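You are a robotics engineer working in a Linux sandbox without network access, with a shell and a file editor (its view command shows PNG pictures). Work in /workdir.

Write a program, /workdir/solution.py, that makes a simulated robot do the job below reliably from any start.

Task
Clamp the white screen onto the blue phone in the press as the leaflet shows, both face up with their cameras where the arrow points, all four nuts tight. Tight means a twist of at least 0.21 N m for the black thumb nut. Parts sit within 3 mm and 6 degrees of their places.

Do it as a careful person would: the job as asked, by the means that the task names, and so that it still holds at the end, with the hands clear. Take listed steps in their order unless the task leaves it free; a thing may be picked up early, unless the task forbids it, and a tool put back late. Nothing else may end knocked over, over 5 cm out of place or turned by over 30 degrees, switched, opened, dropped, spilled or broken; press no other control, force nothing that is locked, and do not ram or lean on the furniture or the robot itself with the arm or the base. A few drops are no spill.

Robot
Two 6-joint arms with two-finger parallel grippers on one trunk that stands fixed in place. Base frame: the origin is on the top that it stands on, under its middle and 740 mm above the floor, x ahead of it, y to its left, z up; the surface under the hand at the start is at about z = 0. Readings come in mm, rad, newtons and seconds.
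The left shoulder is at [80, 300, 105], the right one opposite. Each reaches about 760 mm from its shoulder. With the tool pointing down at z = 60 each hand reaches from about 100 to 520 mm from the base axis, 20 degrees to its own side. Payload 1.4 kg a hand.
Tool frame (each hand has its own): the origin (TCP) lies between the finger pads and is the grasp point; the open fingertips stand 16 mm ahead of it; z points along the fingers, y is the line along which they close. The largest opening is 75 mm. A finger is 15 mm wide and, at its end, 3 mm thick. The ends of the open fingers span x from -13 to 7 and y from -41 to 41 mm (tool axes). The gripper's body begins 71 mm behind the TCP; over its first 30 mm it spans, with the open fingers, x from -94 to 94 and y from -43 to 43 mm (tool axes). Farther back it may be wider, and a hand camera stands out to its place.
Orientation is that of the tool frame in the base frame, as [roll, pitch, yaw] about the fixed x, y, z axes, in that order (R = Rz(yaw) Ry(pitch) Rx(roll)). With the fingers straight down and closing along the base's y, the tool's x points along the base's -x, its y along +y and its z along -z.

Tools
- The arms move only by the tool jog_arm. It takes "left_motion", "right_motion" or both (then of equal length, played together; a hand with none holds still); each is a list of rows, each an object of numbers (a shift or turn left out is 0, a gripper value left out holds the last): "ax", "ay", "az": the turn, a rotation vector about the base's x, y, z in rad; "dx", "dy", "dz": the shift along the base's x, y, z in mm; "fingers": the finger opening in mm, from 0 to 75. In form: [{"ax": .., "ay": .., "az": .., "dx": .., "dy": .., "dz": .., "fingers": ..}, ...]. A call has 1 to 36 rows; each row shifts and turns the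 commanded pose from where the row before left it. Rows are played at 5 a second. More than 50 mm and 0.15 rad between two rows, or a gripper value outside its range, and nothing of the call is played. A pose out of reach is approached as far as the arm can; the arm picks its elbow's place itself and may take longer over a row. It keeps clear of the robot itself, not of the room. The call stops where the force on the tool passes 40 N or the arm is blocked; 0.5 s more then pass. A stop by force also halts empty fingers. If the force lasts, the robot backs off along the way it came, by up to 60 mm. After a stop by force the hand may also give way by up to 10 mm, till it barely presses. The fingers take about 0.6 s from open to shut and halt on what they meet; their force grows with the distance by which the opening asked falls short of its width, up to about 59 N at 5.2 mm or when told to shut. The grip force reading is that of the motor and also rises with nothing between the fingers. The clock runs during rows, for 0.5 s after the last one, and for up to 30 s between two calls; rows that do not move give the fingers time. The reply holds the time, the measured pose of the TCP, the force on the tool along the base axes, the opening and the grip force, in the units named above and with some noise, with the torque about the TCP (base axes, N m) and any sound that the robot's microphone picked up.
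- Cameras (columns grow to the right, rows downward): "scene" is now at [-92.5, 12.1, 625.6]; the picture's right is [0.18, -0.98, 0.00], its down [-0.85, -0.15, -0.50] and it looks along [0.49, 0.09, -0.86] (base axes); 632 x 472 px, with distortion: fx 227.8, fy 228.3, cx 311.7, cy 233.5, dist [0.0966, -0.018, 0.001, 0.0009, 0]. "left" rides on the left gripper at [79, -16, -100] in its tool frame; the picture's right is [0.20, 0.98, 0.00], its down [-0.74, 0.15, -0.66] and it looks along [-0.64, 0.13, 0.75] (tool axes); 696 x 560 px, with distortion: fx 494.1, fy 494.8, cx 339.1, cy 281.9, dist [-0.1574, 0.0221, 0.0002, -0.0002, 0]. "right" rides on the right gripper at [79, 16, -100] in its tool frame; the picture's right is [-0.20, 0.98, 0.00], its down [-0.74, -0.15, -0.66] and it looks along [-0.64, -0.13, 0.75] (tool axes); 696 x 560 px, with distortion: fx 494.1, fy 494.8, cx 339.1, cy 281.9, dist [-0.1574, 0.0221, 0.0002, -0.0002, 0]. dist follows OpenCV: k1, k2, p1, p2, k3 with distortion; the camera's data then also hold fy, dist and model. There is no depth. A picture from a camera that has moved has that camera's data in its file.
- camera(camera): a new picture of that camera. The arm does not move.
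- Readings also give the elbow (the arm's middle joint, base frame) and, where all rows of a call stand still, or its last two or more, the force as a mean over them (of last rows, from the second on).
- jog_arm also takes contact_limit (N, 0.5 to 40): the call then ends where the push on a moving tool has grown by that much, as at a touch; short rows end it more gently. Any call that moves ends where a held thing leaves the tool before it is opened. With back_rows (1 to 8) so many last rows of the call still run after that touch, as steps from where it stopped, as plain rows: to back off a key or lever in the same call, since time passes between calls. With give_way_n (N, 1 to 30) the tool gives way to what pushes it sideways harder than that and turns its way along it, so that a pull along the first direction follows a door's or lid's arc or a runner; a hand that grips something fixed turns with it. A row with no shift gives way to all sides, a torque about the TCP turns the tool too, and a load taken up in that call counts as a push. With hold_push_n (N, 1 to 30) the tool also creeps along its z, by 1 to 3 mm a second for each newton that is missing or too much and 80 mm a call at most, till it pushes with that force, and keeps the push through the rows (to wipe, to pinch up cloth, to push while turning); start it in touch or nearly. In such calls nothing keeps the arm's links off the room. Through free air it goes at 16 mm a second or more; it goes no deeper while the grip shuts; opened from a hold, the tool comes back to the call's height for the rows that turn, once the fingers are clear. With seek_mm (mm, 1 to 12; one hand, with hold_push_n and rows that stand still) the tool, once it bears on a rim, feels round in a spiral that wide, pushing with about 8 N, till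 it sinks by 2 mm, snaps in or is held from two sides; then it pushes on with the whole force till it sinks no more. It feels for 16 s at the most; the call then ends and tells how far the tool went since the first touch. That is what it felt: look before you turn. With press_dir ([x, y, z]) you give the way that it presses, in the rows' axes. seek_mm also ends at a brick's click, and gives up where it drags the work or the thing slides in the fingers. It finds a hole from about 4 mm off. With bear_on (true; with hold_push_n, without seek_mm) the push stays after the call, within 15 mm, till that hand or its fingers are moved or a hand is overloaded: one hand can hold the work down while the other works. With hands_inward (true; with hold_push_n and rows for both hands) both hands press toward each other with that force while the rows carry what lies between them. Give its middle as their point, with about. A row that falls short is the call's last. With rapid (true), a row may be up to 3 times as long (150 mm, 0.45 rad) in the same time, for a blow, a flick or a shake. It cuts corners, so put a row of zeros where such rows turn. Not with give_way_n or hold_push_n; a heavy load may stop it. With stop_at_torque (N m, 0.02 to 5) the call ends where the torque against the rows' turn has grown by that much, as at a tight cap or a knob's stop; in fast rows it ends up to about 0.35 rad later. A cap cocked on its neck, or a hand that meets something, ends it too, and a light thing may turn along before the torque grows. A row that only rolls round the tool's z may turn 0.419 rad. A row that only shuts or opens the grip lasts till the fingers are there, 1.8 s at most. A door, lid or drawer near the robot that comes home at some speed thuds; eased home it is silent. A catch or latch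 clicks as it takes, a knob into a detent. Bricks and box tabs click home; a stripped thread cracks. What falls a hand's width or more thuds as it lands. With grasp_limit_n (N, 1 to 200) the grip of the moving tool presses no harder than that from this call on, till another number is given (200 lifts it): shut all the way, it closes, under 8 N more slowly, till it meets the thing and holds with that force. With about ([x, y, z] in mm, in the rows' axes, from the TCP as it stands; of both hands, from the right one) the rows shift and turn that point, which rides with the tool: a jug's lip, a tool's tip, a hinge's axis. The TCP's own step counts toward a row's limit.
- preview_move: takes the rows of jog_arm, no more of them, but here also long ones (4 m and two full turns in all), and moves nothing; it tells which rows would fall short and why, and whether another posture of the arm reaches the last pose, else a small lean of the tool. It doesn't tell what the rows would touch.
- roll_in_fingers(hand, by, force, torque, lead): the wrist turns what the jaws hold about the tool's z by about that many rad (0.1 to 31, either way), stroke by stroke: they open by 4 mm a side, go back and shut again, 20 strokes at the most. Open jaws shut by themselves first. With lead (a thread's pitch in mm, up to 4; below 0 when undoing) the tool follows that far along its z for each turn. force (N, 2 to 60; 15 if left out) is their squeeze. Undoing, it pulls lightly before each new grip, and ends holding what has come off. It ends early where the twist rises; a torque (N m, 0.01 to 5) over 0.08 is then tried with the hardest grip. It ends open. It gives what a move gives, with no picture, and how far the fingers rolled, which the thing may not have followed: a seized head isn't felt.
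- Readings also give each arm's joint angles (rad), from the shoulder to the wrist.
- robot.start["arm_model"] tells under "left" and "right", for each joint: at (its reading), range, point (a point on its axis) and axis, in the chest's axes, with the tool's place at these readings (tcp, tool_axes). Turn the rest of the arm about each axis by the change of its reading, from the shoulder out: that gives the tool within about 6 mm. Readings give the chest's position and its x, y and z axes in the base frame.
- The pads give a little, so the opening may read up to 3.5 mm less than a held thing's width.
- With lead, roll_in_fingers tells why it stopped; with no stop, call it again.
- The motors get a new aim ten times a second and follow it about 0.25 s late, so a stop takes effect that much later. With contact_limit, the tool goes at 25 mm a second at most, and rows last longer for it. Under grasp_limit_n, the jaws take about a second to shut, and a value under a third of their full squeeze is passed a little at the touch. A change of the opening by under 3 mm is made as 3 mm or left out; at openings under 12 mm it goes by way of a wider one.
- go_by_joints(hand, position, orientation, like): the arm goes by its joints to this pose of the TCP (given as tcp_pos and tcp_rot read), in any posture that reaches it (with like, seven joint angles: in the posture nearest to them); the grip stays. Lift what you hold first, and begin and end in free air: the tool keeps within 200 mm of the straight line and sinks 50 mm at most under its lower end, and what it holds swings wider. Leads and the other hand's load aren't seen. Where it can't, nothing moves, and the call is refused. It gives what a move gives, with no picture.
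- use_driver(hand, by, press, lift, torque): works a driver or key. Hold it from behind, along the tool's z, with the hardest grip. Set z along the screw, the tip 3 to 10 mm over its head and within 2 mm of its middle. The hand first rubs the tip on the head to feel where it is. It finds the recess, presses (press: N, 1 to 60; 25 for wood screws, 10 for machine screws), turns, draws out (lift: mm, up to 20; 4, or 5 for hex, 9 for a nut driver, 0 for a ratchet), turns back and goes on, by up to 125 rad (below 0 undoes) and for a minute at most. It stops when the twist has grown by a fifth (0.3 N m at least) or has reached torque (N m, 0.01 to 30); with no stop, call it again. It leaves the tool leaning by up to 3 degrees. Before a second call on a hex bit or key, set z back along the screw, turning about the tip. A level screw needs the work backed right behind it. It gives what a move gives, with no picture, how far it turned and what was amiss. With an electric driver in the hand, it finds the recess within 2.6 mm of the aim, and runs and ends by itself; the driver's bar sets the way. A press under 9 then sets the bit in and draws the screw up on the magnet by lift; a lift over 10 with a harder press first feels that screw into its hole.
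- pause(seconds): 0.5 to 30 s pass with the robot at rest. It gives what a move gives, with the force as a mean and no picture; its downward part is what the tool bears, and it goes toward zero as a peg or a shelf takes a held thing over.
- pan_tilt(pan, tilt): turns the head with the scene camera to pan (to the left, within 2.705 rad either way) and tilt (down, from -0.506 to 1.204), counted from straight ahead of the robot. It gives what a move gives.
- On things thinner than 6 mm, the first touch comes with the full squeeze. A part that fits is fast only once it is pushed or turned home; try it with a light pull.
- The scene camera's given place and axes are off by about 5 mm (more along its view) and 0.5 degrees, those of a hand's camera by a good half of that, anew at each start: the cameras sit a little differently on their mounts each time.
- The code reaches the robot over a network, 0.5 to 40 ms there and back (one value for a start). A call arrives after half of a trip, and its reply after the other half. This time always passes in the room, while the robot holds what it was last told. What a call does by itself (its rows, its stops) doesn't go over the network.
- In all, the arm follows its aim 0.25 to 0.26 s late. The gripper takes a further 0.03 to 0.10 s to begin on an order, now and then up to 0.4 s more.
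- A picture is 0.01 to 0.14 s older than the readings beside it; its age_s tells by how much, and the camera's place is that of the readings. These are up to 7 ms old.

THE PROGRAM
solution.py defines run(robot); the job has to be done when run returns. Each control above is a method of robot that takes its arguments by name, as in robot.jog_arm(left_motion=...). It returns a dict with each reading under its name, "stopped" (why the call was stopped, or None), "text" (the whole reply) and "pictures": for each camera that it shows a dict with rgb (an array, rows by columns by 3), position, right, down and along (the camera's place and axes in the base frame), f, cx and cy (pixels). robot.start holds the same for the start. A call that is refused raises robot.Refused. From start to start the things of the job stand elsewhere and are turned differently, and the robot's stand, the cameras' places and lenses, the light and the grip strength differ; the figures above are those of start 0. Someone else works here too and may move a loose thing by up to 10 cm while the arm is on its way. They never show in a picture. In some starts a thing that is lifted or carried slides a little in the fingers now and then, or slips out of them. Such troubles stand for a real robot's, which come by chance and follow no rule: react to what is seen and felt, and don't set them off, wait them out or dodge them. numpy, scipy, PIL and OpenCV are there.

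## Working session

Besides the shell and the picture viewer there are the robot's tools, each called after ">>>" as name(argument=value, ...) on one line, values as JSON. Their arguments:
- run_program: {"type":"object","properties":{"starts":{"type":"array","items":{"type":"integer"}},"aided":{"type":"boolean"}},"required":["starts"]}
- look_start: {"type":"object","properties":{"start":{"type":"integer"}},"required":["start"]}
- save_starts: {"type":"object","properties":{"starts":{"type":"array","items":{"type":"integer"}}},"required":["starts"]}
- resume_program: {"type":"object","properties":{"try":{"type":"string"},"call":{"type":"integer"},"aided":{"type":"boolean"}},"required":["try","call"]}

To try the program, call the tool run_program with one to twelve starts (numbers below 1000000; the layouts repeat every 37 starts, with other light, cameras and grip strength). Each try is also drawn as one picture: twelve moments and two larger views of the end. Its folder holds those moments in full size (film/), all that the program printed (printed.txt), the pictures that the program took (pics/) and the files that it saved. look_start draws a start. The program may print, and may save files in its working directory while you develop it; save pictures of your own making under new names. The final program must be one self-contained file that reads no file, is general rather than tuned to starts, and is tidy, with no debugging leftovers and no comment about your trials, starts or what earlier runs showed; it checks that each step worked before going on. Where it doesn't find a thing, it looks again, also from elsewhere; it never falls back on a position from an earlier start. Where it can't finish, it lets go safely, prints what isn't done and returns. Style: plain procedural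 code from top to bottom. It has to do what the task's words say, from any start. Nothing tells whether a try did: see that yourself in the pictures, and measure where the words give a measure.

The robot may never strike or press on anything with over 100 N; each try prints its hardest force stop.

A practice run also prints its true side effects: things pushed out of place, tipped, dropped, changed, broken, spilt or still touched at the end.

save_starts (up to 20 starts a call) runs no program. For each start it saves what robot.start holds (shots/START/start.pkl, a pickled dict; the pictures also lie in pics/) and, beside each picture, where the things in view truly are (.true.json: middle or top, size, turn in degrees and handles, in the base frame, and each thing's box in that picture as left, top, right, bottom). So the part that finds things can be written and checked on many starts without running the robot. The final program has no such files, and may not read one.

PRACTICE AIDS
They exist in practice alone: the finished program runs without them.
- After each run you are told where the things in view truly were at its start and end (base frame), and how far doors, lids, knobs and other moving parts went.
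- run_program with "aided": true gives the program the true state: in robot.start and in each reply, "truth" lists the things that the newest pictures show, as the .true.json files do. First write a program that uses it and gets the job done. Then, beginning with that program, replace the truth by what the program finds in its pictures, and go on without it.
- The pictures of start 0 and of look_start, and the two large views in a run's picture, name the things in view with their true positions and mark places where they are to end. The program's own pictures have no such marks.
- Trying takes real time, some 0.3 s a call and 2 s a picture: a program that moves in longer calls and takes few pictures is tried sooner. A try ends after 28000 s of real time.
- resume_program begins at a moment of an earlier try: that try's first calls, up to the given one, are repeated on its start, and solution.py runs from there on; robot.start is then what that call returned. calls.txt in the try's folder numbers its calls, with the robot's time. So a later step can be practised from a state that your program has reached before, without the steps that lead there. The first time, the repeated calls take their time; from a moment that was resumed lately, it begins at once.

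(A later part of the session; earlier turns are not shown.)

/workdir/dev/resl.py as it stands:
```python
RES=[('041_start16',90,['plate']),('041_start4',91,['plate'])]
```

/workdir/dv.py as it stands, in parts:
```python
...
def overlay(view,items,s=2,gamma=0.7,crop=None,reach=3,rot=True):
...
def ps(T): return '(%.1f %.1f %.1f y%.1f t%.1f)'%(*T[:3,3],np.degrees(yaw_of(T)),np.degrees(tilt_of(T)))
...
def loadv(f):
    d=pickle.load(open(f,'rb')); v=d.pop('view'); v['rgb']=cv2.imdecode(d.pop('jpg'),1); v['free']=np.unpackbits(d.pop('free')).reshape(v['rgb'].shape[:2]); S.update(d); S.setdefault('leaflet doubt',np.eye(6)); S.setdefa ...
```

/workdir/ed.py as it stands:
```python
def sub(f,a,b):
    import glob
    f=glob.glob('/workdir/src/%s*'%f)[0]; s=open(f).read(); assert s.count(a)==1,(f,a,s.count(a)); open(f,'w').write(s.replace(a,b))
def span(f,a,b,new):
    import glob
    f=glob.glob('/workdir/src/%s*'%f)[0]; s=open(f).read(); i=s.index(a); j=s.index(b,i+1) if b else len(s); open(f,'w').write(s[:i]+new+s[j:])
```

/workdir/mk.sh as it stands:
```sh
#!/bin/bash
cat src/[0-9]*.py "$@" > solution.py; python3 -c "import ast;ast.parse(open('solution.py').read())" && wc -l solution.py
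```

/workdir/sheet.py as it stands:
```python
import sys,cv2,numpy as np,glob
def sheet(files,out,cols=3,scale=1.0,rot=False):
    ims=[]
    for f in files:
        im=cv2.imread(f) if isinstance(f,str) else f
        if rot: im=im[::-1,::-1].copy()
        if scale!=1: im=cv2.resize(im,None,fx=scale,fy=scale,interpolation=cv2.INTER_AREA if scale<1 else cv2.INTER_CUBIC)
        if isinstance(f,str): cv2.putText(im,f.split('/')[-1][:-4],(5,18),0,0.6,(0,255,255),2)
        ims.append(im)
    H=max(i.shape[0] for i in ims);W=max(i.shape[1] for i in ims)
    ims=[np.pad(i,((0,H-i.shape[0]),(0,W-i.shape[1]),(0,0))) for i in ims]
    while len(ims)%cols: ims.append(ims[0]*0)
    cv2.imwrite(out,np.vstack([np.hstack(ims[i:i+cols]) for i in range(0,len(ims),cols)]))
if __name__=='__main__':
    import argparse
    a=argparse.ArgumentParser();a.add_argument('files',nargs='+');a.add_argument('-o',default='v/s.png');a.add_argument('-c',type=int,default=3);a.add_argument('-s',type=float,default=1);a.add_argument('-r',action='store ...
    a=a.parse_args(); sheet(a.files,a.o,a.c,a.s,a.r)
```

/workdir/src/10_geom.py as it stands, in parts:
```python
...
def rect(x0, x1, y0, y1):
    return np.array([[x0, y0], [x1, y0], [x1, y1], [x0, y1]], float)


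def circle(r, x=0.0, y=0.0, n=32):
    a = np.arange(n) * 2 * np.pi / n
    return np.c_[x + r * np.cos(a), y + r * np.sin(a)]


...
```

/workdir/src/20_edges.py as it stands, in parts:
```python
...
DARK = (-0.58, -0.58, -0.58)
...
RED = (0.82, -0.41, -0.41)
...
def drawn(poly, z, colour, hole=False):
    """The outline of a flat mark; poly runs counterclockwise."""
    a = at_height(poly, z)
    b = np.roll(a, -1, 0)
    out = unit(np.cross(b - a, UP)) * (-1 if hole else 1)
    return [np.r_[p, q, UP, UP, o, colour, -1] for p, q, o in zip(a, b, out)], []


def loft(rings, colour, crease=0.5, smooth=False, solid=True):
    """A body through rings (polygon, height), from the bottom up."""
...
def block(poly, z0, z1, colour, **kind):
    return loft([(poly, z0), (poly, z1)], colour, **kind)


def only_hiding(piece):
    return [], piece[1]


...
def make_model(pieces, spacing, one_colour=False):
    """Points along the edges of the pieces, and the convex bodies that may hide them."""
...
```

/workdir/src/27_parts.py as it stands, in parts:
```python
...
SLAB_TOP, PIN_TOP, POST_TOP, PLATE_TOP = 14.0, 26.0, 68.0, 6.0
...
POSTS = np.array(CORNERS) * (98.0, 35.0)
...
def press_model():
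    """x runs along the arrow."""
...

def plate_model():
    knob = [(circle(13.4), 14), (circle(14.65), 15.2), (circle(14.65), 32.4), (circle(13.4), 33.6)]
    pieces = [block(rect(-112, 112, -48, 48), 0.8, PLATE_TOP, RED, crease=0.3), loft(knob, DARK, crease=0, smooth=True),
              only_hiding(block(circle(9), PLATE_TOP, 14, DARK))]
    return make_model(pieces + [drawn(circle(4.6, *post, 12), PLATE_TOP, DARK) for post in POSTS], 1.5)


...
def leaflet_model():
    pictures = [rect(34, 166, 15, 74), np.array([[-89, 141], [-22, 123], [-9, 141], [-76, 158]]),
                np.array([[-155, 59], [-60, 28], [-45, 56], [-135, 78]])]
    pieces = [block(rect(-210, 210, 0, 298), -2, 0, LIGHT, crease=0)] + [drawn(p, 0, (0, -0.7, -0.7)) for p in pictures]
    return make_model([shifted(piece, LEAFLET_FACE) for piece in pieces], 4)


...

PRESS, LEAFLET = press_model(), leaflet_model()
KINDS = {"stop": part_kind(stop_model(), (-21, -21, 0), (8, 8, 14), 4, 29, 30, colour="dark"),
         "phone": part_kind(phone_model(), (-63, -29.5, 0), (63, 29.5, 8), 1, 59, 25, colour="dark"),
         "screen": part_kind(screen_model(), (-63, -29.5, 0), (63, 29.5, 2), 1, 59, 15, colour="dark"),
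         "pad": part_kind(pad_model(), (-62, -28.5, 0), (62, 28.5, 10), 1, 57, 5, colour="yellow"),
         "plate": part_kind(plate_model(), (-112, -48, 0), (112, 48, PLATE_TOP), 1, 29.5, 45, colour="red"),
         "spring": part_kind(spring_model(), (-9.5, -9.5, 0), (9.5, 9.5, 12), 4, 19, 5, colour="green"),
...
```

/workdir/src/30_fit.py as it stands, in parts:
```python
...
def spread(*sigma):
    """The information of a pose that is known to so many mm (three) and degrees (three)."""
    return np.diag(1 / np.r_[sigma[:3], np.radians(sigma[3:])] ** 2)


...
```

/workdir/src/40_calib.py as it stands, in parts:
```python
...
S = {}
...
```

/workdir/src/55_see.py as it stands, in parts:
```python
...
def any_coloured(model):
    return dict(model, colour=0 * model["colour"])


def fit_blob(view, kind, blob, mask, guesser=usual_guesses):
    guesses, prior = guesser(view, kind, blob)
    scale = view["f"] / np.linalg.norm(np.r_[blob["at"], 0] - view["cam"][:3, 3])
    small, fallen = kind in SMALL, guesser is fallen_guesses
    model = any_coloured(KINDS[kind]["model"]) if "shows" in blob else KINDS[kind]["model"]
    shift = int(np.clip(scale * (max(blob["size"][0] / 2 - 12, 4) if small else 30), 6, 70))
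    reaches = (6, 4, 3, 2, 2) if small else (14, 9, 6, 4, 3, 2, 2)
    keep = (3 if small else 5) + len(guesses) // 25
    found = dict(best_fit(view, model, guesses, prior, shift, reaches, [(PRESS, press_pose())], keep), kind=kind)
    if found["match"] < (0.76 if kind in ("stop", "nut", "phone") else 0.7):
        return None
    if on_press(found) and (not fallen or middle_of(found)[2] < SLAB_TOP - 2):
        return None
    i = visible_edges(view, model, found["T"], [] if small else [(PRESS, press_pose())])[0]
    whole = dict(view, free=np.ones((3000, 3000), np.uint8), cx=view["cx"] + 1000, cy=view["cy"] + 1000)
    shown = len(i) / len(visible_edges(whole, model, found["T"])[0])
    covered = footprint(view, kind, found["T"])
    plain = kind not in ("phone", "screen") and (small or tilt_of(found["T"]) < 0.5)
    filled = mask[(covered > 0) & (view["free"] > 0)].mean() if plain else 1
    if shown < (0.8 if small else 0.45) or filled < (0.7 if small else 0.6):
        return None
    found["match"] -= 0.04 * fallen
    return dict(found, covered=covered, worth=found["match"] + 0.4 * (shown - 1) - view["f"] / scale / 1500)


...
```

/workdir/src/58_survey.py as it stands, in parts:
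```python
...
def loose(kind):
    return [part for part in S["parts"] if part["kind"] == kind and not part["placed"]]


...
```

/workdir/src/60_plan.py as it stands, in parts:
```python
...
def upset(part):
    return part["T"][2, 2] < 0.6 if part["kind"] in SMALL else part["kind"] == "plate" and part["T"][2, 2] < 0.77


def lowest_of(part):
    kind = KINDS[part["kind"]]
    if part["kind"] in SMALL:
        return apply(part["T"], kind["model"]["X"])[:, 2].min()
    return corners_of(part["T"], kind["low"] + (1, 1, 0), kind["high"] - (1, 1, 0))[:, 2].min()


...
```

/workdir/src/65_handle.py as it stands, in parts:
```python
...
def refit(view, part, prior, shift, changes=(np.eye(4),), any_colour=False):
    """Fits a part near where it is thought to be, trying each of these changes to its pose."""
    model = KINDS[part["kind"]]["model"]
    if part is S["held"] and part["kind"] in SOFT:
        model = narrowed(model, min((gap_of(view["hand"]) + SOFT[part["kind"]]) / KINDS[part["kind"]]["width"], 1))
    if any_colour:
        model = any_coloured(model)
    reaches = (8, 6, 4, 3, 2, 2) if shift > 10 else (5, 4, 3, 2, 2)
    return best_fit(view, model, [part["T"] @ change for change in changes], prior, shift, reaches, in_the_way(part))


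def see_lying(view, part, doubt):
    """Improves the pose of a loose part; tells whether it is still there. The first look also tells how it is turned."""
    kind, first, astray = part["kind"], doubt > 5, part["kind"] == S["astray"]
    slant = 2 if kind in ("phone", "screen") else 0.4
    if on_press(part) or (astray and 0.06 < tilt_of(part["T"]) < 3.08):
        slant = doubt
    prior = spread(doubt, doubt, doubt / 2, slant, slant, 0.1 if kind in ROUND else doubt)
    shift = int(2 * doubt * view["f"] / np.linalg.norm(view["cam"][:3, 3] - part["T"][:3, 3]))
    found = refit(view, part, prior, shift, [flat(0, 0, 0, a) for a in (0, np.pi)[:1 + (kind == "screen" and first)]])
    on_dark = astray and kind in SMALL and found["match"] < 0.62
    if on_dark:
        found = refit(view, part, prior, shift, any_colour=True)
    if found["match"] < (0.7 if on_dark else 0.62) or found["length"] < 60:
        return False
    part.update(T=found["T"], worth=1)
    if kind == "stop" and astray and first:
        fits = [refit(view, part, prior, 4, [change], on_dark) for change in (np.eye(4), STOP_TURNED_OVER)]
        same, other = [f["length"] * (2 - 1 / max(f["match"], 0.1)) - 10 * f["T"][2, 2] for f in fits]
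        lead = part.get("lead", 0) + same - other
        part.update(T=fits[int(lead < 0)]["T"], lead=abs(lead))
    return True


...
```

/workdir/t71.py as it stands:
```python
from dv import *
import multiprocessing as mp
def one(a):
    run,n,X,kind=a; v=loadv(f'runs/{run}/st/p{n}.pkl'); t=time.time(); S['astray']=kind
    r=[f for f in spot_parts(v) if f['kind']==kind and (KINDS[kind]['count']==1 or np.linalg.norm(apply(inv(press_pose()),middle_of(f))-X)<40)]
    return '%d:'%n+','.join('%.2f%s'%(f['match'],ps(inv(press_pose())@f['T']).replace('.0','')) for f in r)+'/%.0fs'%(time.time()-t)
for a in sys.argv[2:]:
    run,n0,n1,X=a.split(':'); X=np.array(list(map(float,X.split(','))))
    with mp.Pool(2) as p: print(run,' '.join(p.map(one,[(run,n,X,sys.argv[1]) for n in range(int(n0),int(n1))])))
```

View /workdir/v/s.png

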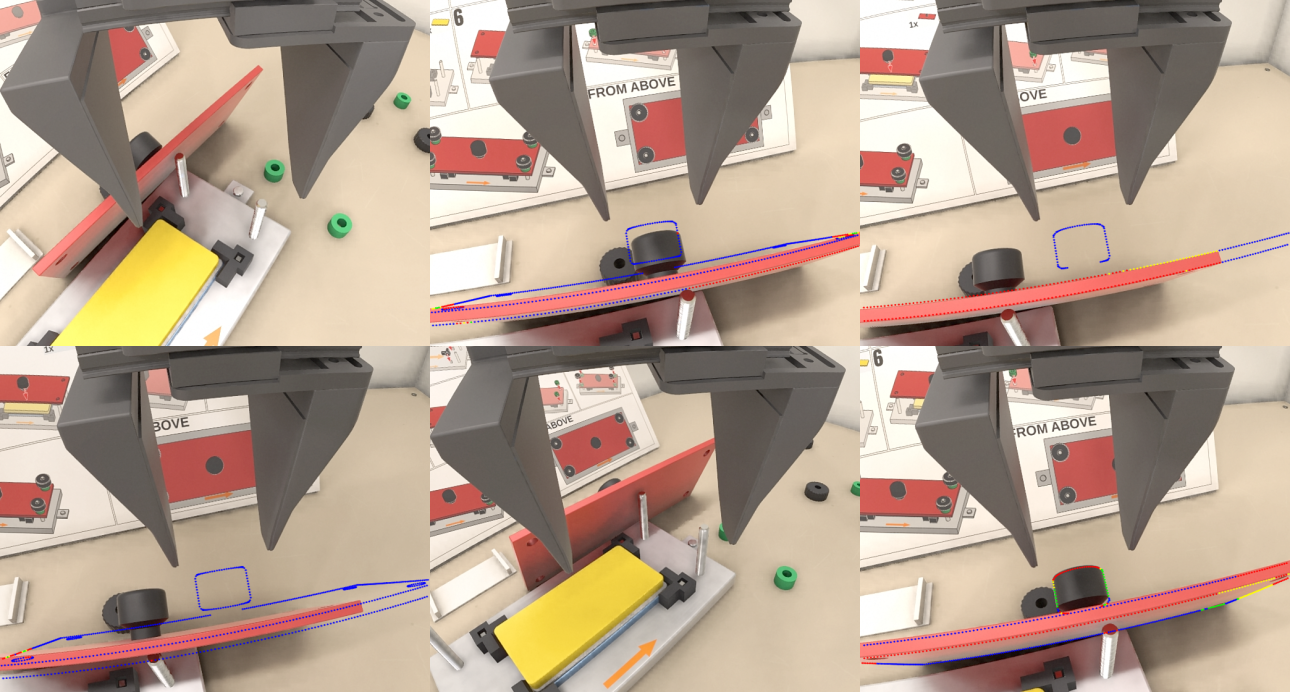

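```bash
cd /workdir && cat > t75.py <<'E'
from dv import *
def pm(k):
    knob = [(circle(13.4), 14), (circle(14.65), 15.2), (circle(14.65), 32.4), (circle(13.4), 33.6)]
    kn=loft(knob, DARK, crease=0, smooth=True)
    pieces = [block(rect(-112, 112, -48, 48), 0.8, PLATE_TOP, RED, crease=0.3), kn, only_hiding(block(circle(9), PLATE_TOP, 14, DARK))]+[(kn[0],[])]*(k-1)
    return make_model(pieces + [drawn(circle(4.6, *post, 12), PLATE_TOP, DARK) for post in POSTS], 1.5)
ims=[]
for n in (2,12,17):
  for k in (1,4,10):
    KINDS['plate']['model']=pm(k)
    v=loadv(f'runs/042_start16/st/p{n}.pkl'); p=loose('plate')[0]; S['astray']='plate'
    sh=int(12*v['f']/np.linalg.norm(v['cam'][:3,3]-p['T'][:3,3]))
    f=refit(v,p,spread(6,6,3,6,6,6),sh)
    print(n,k,'%.2f %d'%(f['match'],f['length']),ps(p['T']),ps(f['T']),'low %.1f'%lowest_of(dict(p,T=f['T'])))
    ims.append(cv2.resize(overlay(v,[(KINDS['plate']['model'],f['T'])],1)[300:],(430,160),interpolation=cv2.INTER_AREA))
sheet(ims,'v/s.png',3)
E
python t75.py; tail -12 runs/042_start16/printed.txt | cut -c1-200
```

```text
2 1 0.88 1441 (380.4 -169.1 47.2 y88.1 t58.2) (370.4 -170.9 57.5 y87.2 t64.6) low 12.7
2 4 0.59 1535 (380.4 -169.1 47.2 y88.1 t58.2) (380.8 -171.8 41.7 y87.3 t61.4) low -2.3
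2 10 0.44 1927 (380.4 -169.1 47.2 y88.1 t58.2) (378.3 -171.7 38.4 y86.6 t56.8) low -1.2
12 1 0.62 1116 (374.1 -170.1 43.4 y86.6 t66.8) (374.0 -169.7 44.9 y86.7 t67.3) low 0.9
12 4 0.66 1598 (374.1 -170.1 43.4 y86.6 t66.8) (374.2 -169.8 44.6 y86.6 t67.3) low 1.1
12 10 0.76 2801 (374.1 -170.1 43.4 y86.6 t66.8) (374.8 -169.9 43.8 y85.9 t67.1) low -1.5
17 1 0.61 1097 (373.7 -170.1 43.6 y86.9 t66.9) (374.1 -170.1 44.8 y86.6 t67.4) low 0.9
17 4 0.65 1546 (373.7 -170.1 43.6 y86.9 t66.9) (374.3 -170.2 44.5 y86.6 t67.4) low 0.8
17 10 0.74 2666 (373.7 -170.1 43.6 y86.9 t66.9) (376.3 -170.9 42.2 y88.6 t66.8) low -7.4
resumed 041_start16 0.9
plate 0
```

View /workdir/v/s.png

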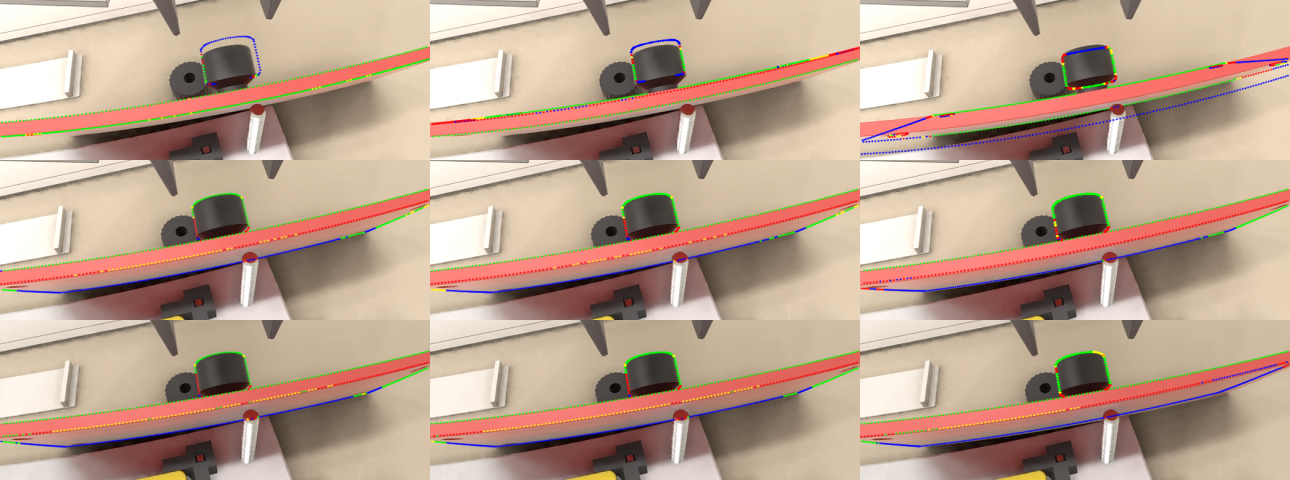

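```bash
cd /workdir && python - <<'E'
from ed import *
sub('27','''def plate_model():
    knob = [(circle(13.4), 14), (circle(14.65), 15.2), (circle(14.65), 32.4), (circle(13.4), 33.6)]
    pieces = [block(rect(-112, 112, -48, 48), 0.8, PLATE_TOP, RED, crease=0.3), loft(knob, DARK, crease=0, smooth=True),
              only_hiding(block(circle(9), PLATE_TOP, 14, DARK))]
''','''def plate_model(knob_weight=1):
    rings = [(circle(13.4), 14), (circle(14.65), 15.2), (circle(14.65), 32.4), (circle(13.4), 33.6)]
    edges, bodies = loft(rings, DARK, crease=0, smooth=True)
    pieces = [block(rect(-112, 112, -48, 48), 0.8, PLATE_TOP, RED, crease=0.3), (edges * knob_weight, bodies),
              only_hiding(block(circle(9), PLATE_TOP, 14, DARK))]
''')
sub('27','''PRESS, LEAFLET = press_model(), leaflet_model()
''','''PRESS, LEAFLET = press_model(), leaflet_model()
STEEP_PLATE = plate_model(4)  # seen edge-on, only the knob tells where the plate is
''')
sub('55','''    model = any_coloured(KINDS[kind]["model"]) if "shows" in blob else KINDS[kind]["model"]
''','''    model = STEEP_PLATE if fallen and kind == "plate" else KINDS[kind]["model"]
    model = any_coloured(model) if "shows" in blob else model
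''')
sub('65','''    if any_colour:
''','''    if part is not S["held"] and part["kind"] == "plate" and upset(part):
        model = STEEP_PLATE
    if any_colour:
''')
sub('65','''(0.7 if on_dark else 0.62) or''','''(0.7 if on_dark else 0.55 if kind == "plate" and upset(part) else 0.62) or''')
E
python t71.py plate 042_start16:1:20:0,0,0; cat dev/res.py; echo "RES=[('041_start16',90,['plate'])]" > dev/resl.py; ./mk.sh dev/dbg.py dev/resl.py dev/res.py
```

```text
042_start16 1:/2s 2:/3s 3:/3s 4:/2s 5:0.76(93.3 43.6 52.4 y176.3 t68.9)/3s 6:0.71(91.4 46.7 46.6 y176.6 t67.2)/4s 7:0.72(93 52 40.5 y177.1 t64.6)/4s 8:0.70(90.8 49.2 44.5 y176.7 t66.8)/4s 9:0.70(90.7 48.4 44 y176.8 t66.9)/2s 10:/3s 11:0.72(92 48.9 43.3 y176.5 t66.7)/3s 12:/3s 13:/3s 14:/3s 15:0.76(90.3 43.6 52.4 y176.9 t69.2)/3s 16:/3s 17:/3s 18:/3s 19:/3s

# dev only: go on from a saved picture's state
def run(robot):
    import glob
    best=None
    for r,n,kinds in RES:
        d=pickle.load(open('/workdir/runs/%s/st/p%d.pkl'%(r,n),'rb'))
        e=sum(np.abs(np.array(d['reply'][h+'_tcp_pos'])-robot.start[h+'_tcp_pos']).sum() for h in HANDS)
        if best is None or e<best[0]: best=(e,r,d,kinds)
    e,r,d,kinds=best; restore(robot,r,'ready')
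    for k in('view','jpg','free'): d.pop(k)
    S.update(d); S.setdefault('slack',0); S['reply']=robot.start; D.update(calls=0,pics=0); tell('resumed',r,'%.1f'%e)
    S['parts']=[p for p in S['parts'] if p['kind']!=kinds[0] or p['placed'] or kinds[0] in SMALL]
    for k,kind in enumerate(kinds):
        if k==0:
            for _ in range(10):
                if count_placed(kind)<KINDS[kind]['count']: fit_one(kind)
            tell(kind,count_placed(kind))
        else: tell(kind,do_kind(kind))
2334 solution.py
```

```bash
cd /workdir && python - <<'E'
from ed import *
sub('55','''(0.76 if kind in ("stop", "nut", "phone") else 0.7):''','''(0.76 if kind in ("stop", "nut", "phone") else 0.63 if model is STEEP_PLATE else 0.7):''')
E
python t71.py plate 042_start16:1:20:0,0,0;  ./mk.sh dev/dbg.py dev/resl.py dev/res.py
```

```text
042_start16 1:0.64(92.2 48 43.7 y176.7 t67.3)/1s 2:/3s 3:/3s 4:/2s 5:0.76(93.3 43.6 52.4 y176.3 t68.9)/3s 6:0.71(91.4 46.7 46.6 y176.6 t67.2)/4s 7:0.72(93 52 40.5 y177.1 t64.6)/4s 8:0.70(90.8 49.2 44.5 y176.7 t66.8)/4s 9:0.70(90.7 48.4 44 y176.8 t66.9)/3s 10:/3s 11:0.72(92 48.9 43.3 y176.5 t66.7)/4s 12:/3s 13:/3s 14:0.60(95.5 64.5 25.5 y177.1 t62.3)/3s 15:0.76(90.3 43.6 52.4 y176.9 t69.2)/3s 16:0.66(90 48.8 41.4 y177.1 t66.7)/3s 17:0.60(97.5 67.6 22.2 y176.8 t62)/3s 18:/3s 19:0.60(95.6 66.9 22.2 y177.4 t62)/3s
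2334 solution.py
```

>>> resume_program(try="041_start16", call=310)

```text
start 16: the program ran to its end; ended at 529 s after 38 calls; force stops 0; side effects: none; picture: runs/044_start16/film.png
truly, at the start (base frame, mm): corner stop middle [260.0, 94.0, 7.0], turned -117.0 degrees; corner stop middle [247.0, -92.0, 7.0], turned -112.0 degrees; corner stop middle [159.0, 79.0, 7.0], turned 48.0 degrees; corner stop middle [55.0, 97.0, 7.0], turned -89.0 degrees; blue phone body middle [358.0, 156.0, 4.0], turned -110.0 degrees; white screen middle [439.0, -13.0, 12.0], turned -90.0 degrees; yellow foam pad middle [490.0, 280.0, 5.0], turned 90.0 degrees; red press plate middle [434.0, -487.0, 17.0], turned 86.0 degrees; rubber spring middle [308.0, -249.0, 6.0], turned -70.0 degrees; rubber spring middle [159.0, -53.0, 6.0], turned -163.0 degrees; rubber spring middle [231.0, -230.0, 6.0], turned -11.0 degrees; black thumb nut middle [264.0, -393.0, 7.0], turned -1.0 degrees; black thumb nut middle [420.0, -147.0, 7.0], turned -154.0 degrees; leaflet middle [601.0, -144.0, 133.0], turned -89.0 degrees
truly, at the end (base frame, mm): corner stop middle [294.0, -142.0, 22.0], turned 180.0 degrees; corner stop middle [294.0, -14.0, 22.0], turned 88.0 degrees; red press plate middle [326.0, -78.0, 51.0], turned 90.0 degrees; rubber spring middle [308.0, -249.0, 6.0], turned -70.0 degrees; rubber spring middle [159.0, -53.0, 6.0], turned -163.0 degrees; rubber spring middle [231.0, -230.0, 6.0], turned -11.0 degrees; black thumb nut middle [421.0, -147.0, 7.0], turned -155.0 degrees; leaflet middle [601.0, -144.0, 133.0], turned -89.0 degrees
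resumed 041_start16 0.9
plate 1
```

```bash
cd /workdir && sed -i 's/else 0.63 if model is STEEP_PLATE/else 0.66 if model is STEEP_PLATE/' src/55_see.py && cp -r src src_bak5 && ./mk.sh && python - <<'E'
import ast,re,collections
s=open('solution.py').read(); t=ast.parse(s)
names=collections.Counter(n.id for n in ast.walk(t) if isinstance(n,ast.Name) and isinstance(n.ctx,ast.Load))
for n in t.body:
    if isinstance(n,ast.FunctionDef):
        if not names[n.name]: print('unused fn',n.name)
        loc={x.id for x in ast.walk(n) if isinstance(x,ast.Name) and isinstance(x.ctx,ast.Store)}|{a.arg for a in n.args.args}
        use={x.id for x in ast.walk(n) if isinstance(x,ast.Name) and isinstance(x.ctx,ast.Load)}
        if loc-use-{'_'}: print('unused local',n.name,loc-use)
        top={m.name for m in t.body if isinstance(m,ast.FunctionDef)}
        if loc&top: print('shadow',n.name,loc&top)
    if isinstance(n,ast.Assign):
        for x in ast.walk(n):
            if isinstance(x,ast.Name) and isinstance(x.ctx,ast.Store) and not names[x.id]: print('unused',x.id)
L=[len(l) for l in s.split('\n')]
print(sum(l>120 for l in L),sum(l>125 for l in L),max(L))
E
awk 'length>120{print FILENAME":"FNR": "$0}' src/*.py | sed 's/^src\///; s/_[a-z]*\.py//'
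```

```text
2242 solution.py
unused BLUE
shadow route {'joined'}
shadow move {'swing'}
unused local usual_guesses {'view', '_'}
shadow spot_group {'sight'}
shadow plan_for {'shove'}
unused fn run
29 10 132
20:56:     edges = [np.r_[apply(T, e[:6].reshape(2, 3)).ravel(), (e[6:15].reshape(3, 3) @ R.T).ravel(), e[15:]] for e in piece[0]]
20:76:     whole.update({key: np.vstack([model[key] @ T[:3, :3].T for model, T in models]) for key in ("along", "f", "g", "out")})
27:24:         pieces.append(loft([(rod, SLAB_TOP), (rod, 66.5), (circle(3.1, *post, 24), POST_TOP)], ANY, crease=0, smooth=True))
27:60:     return make_model([block(rect(-7, 8, -7, 8), 0, 14, DARK, crease=0), drawn(rect(-3.15, 3.15, -3.15, 3.15), 14, DARK),
27:61:                        loft(arm, DARK, crease=0), loft([(p[::-1, ::-1], z) for p, z in arm], DARK, crease=0)], 1.0, True)
27:73:     return make_model([block(circle(9.47), 0, 12, GREEN, crease=0.3, smooth=True), hole, shifted(hole, turned_over(12))], 1.0)
35:13:                 "orange": (r > 1.2 * g) & (g > 1.2 * b), "yellow": (g > 1.28 * b) & (np.abs(r - g) < 0.3 * g) & (g > 70)}[name]
35:69:     marks = at_height([(x, y) for x in (20, 22, 24) for y in (-10, -9, 9, 10)] + [(x, -52) for x in range(-20, 21, 3)], SLAB_TOP)
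40:60:     return np.minimum(q - np.maximum(low, [-2.4, -0.7, 0.38, -9, 0.5, -9]), np.minimum(high, [2.4, 9, 2.8, 9, 2.65, 9]) - q).min(-1)
40:98:         bare = fit(view, PRESS, found["T"], prior, (4, 3, 2), others + [(model, found["T"] @ T) for model, T in helpers])
45:13:     rows = [np.linspace((-44, 0, -100, 32), (-44, 0, -170, 33), 4), np.linspace((-10, 0, -116, 8), (70, -14 * s, -110, 9), 5),
45:60:     boxes = [box(P, (WALLS[0], -2000, -100), (2000, 2000, 1500), 14), box(P, (-2000, WALLS[1], -100), (2000, 2000, 1500), 14),
55:121:            "phone": (14, 1200, 4000, -15), "nut": (7, 350, 4000, 0), "stop": (7, 300, 4000, 0), "spring": (7, 120, 1500, 0)}
55:134:         return ([flat(x, y, 0, a) @ flat(3.5, 3.5) for a in np.arange(24) * np.pi / 12], spread(15, 15, 2.5, 0.7, 0.7, 15))
55:218:         if not on_bench(blob["at"]) or np.linalg.norm(sight) > 600 or not mask_at(left[colour] | ~patches, blob["pixel"]):
55:237:     glass = sum((footprint(view, part["kind"], part["T"]) for part in loose("phone") + loose("screen")), 0 * view["free"])
55:238:     holes = (light < 0.55 * around) & (around < 100) & (cv2.dilate(glass, square, iterations=2) > 0) & (table_mask(view) > 0)
58:168:     S.update(arm={hand: arm_of(S["reply"], hand) for hand in HANDS}, parts=[], held=None, parked=dict.fromkeys(HANDS, False),
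58:169:              astray=None, last_seen=None, slack=0, mount={}, table={}, lens={}, vantage={}, dice=np.random.default_rng(0))
60:222:             best = dict(cost=cost.min(), hand=hand, seat=seats[np.argmin(cost)], gap=SHOVE_GAP, part=part, tool=tool_beside)
60:249:             best = dict(cost=cost.min(), hand=hand, seat=seats[np.argmin(cost)], gap=gap, part=part, tool=tool_across, goal=None)
60:264:     for i, j in sorted(zip(*linear_sum_assignment(costs)), key=lambda pair: costs[pair] - 20 * on_press(parts[pair[0]])):
65:19:     """Improves the pose of a loose part; tells whether it is still there. The first look also tells how it is turned."""
65:261:         part["T"], S["astray"] = flat(*seen[:3, 3]) @ turned_over(13), "nut"  # only upside down does it slide over the thread
70:29:                 best = dict(worth=worth, hand=hand, nut=nut, grip=grip, lean=lean, begin=end + span, end=end, middle=end + span / 2)
70:64:     return move(stance["hand"], round_nut(stance["nut"], stance["grip"], angles), fingers, wait=1, rapid=quick, **options)
70:103:         nut.update(turned=nut["turned"] + turned, twist=twist_on(hand), T=lifted(nut["T"], -PITCH * turned / (2 * np.pi)))
70:115:     nuts = sorted((part for part in S["parts"] if part["kind"] == "nut"), key=lambda nut: (0, 2, 1, 3).index(nut["slot"]))
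80:50:         if plan["goal"] is None or not (lay_down(hand, plan["goal"]) if plan["slot"] is None else any(put(plan) for _ in range(3))):
```

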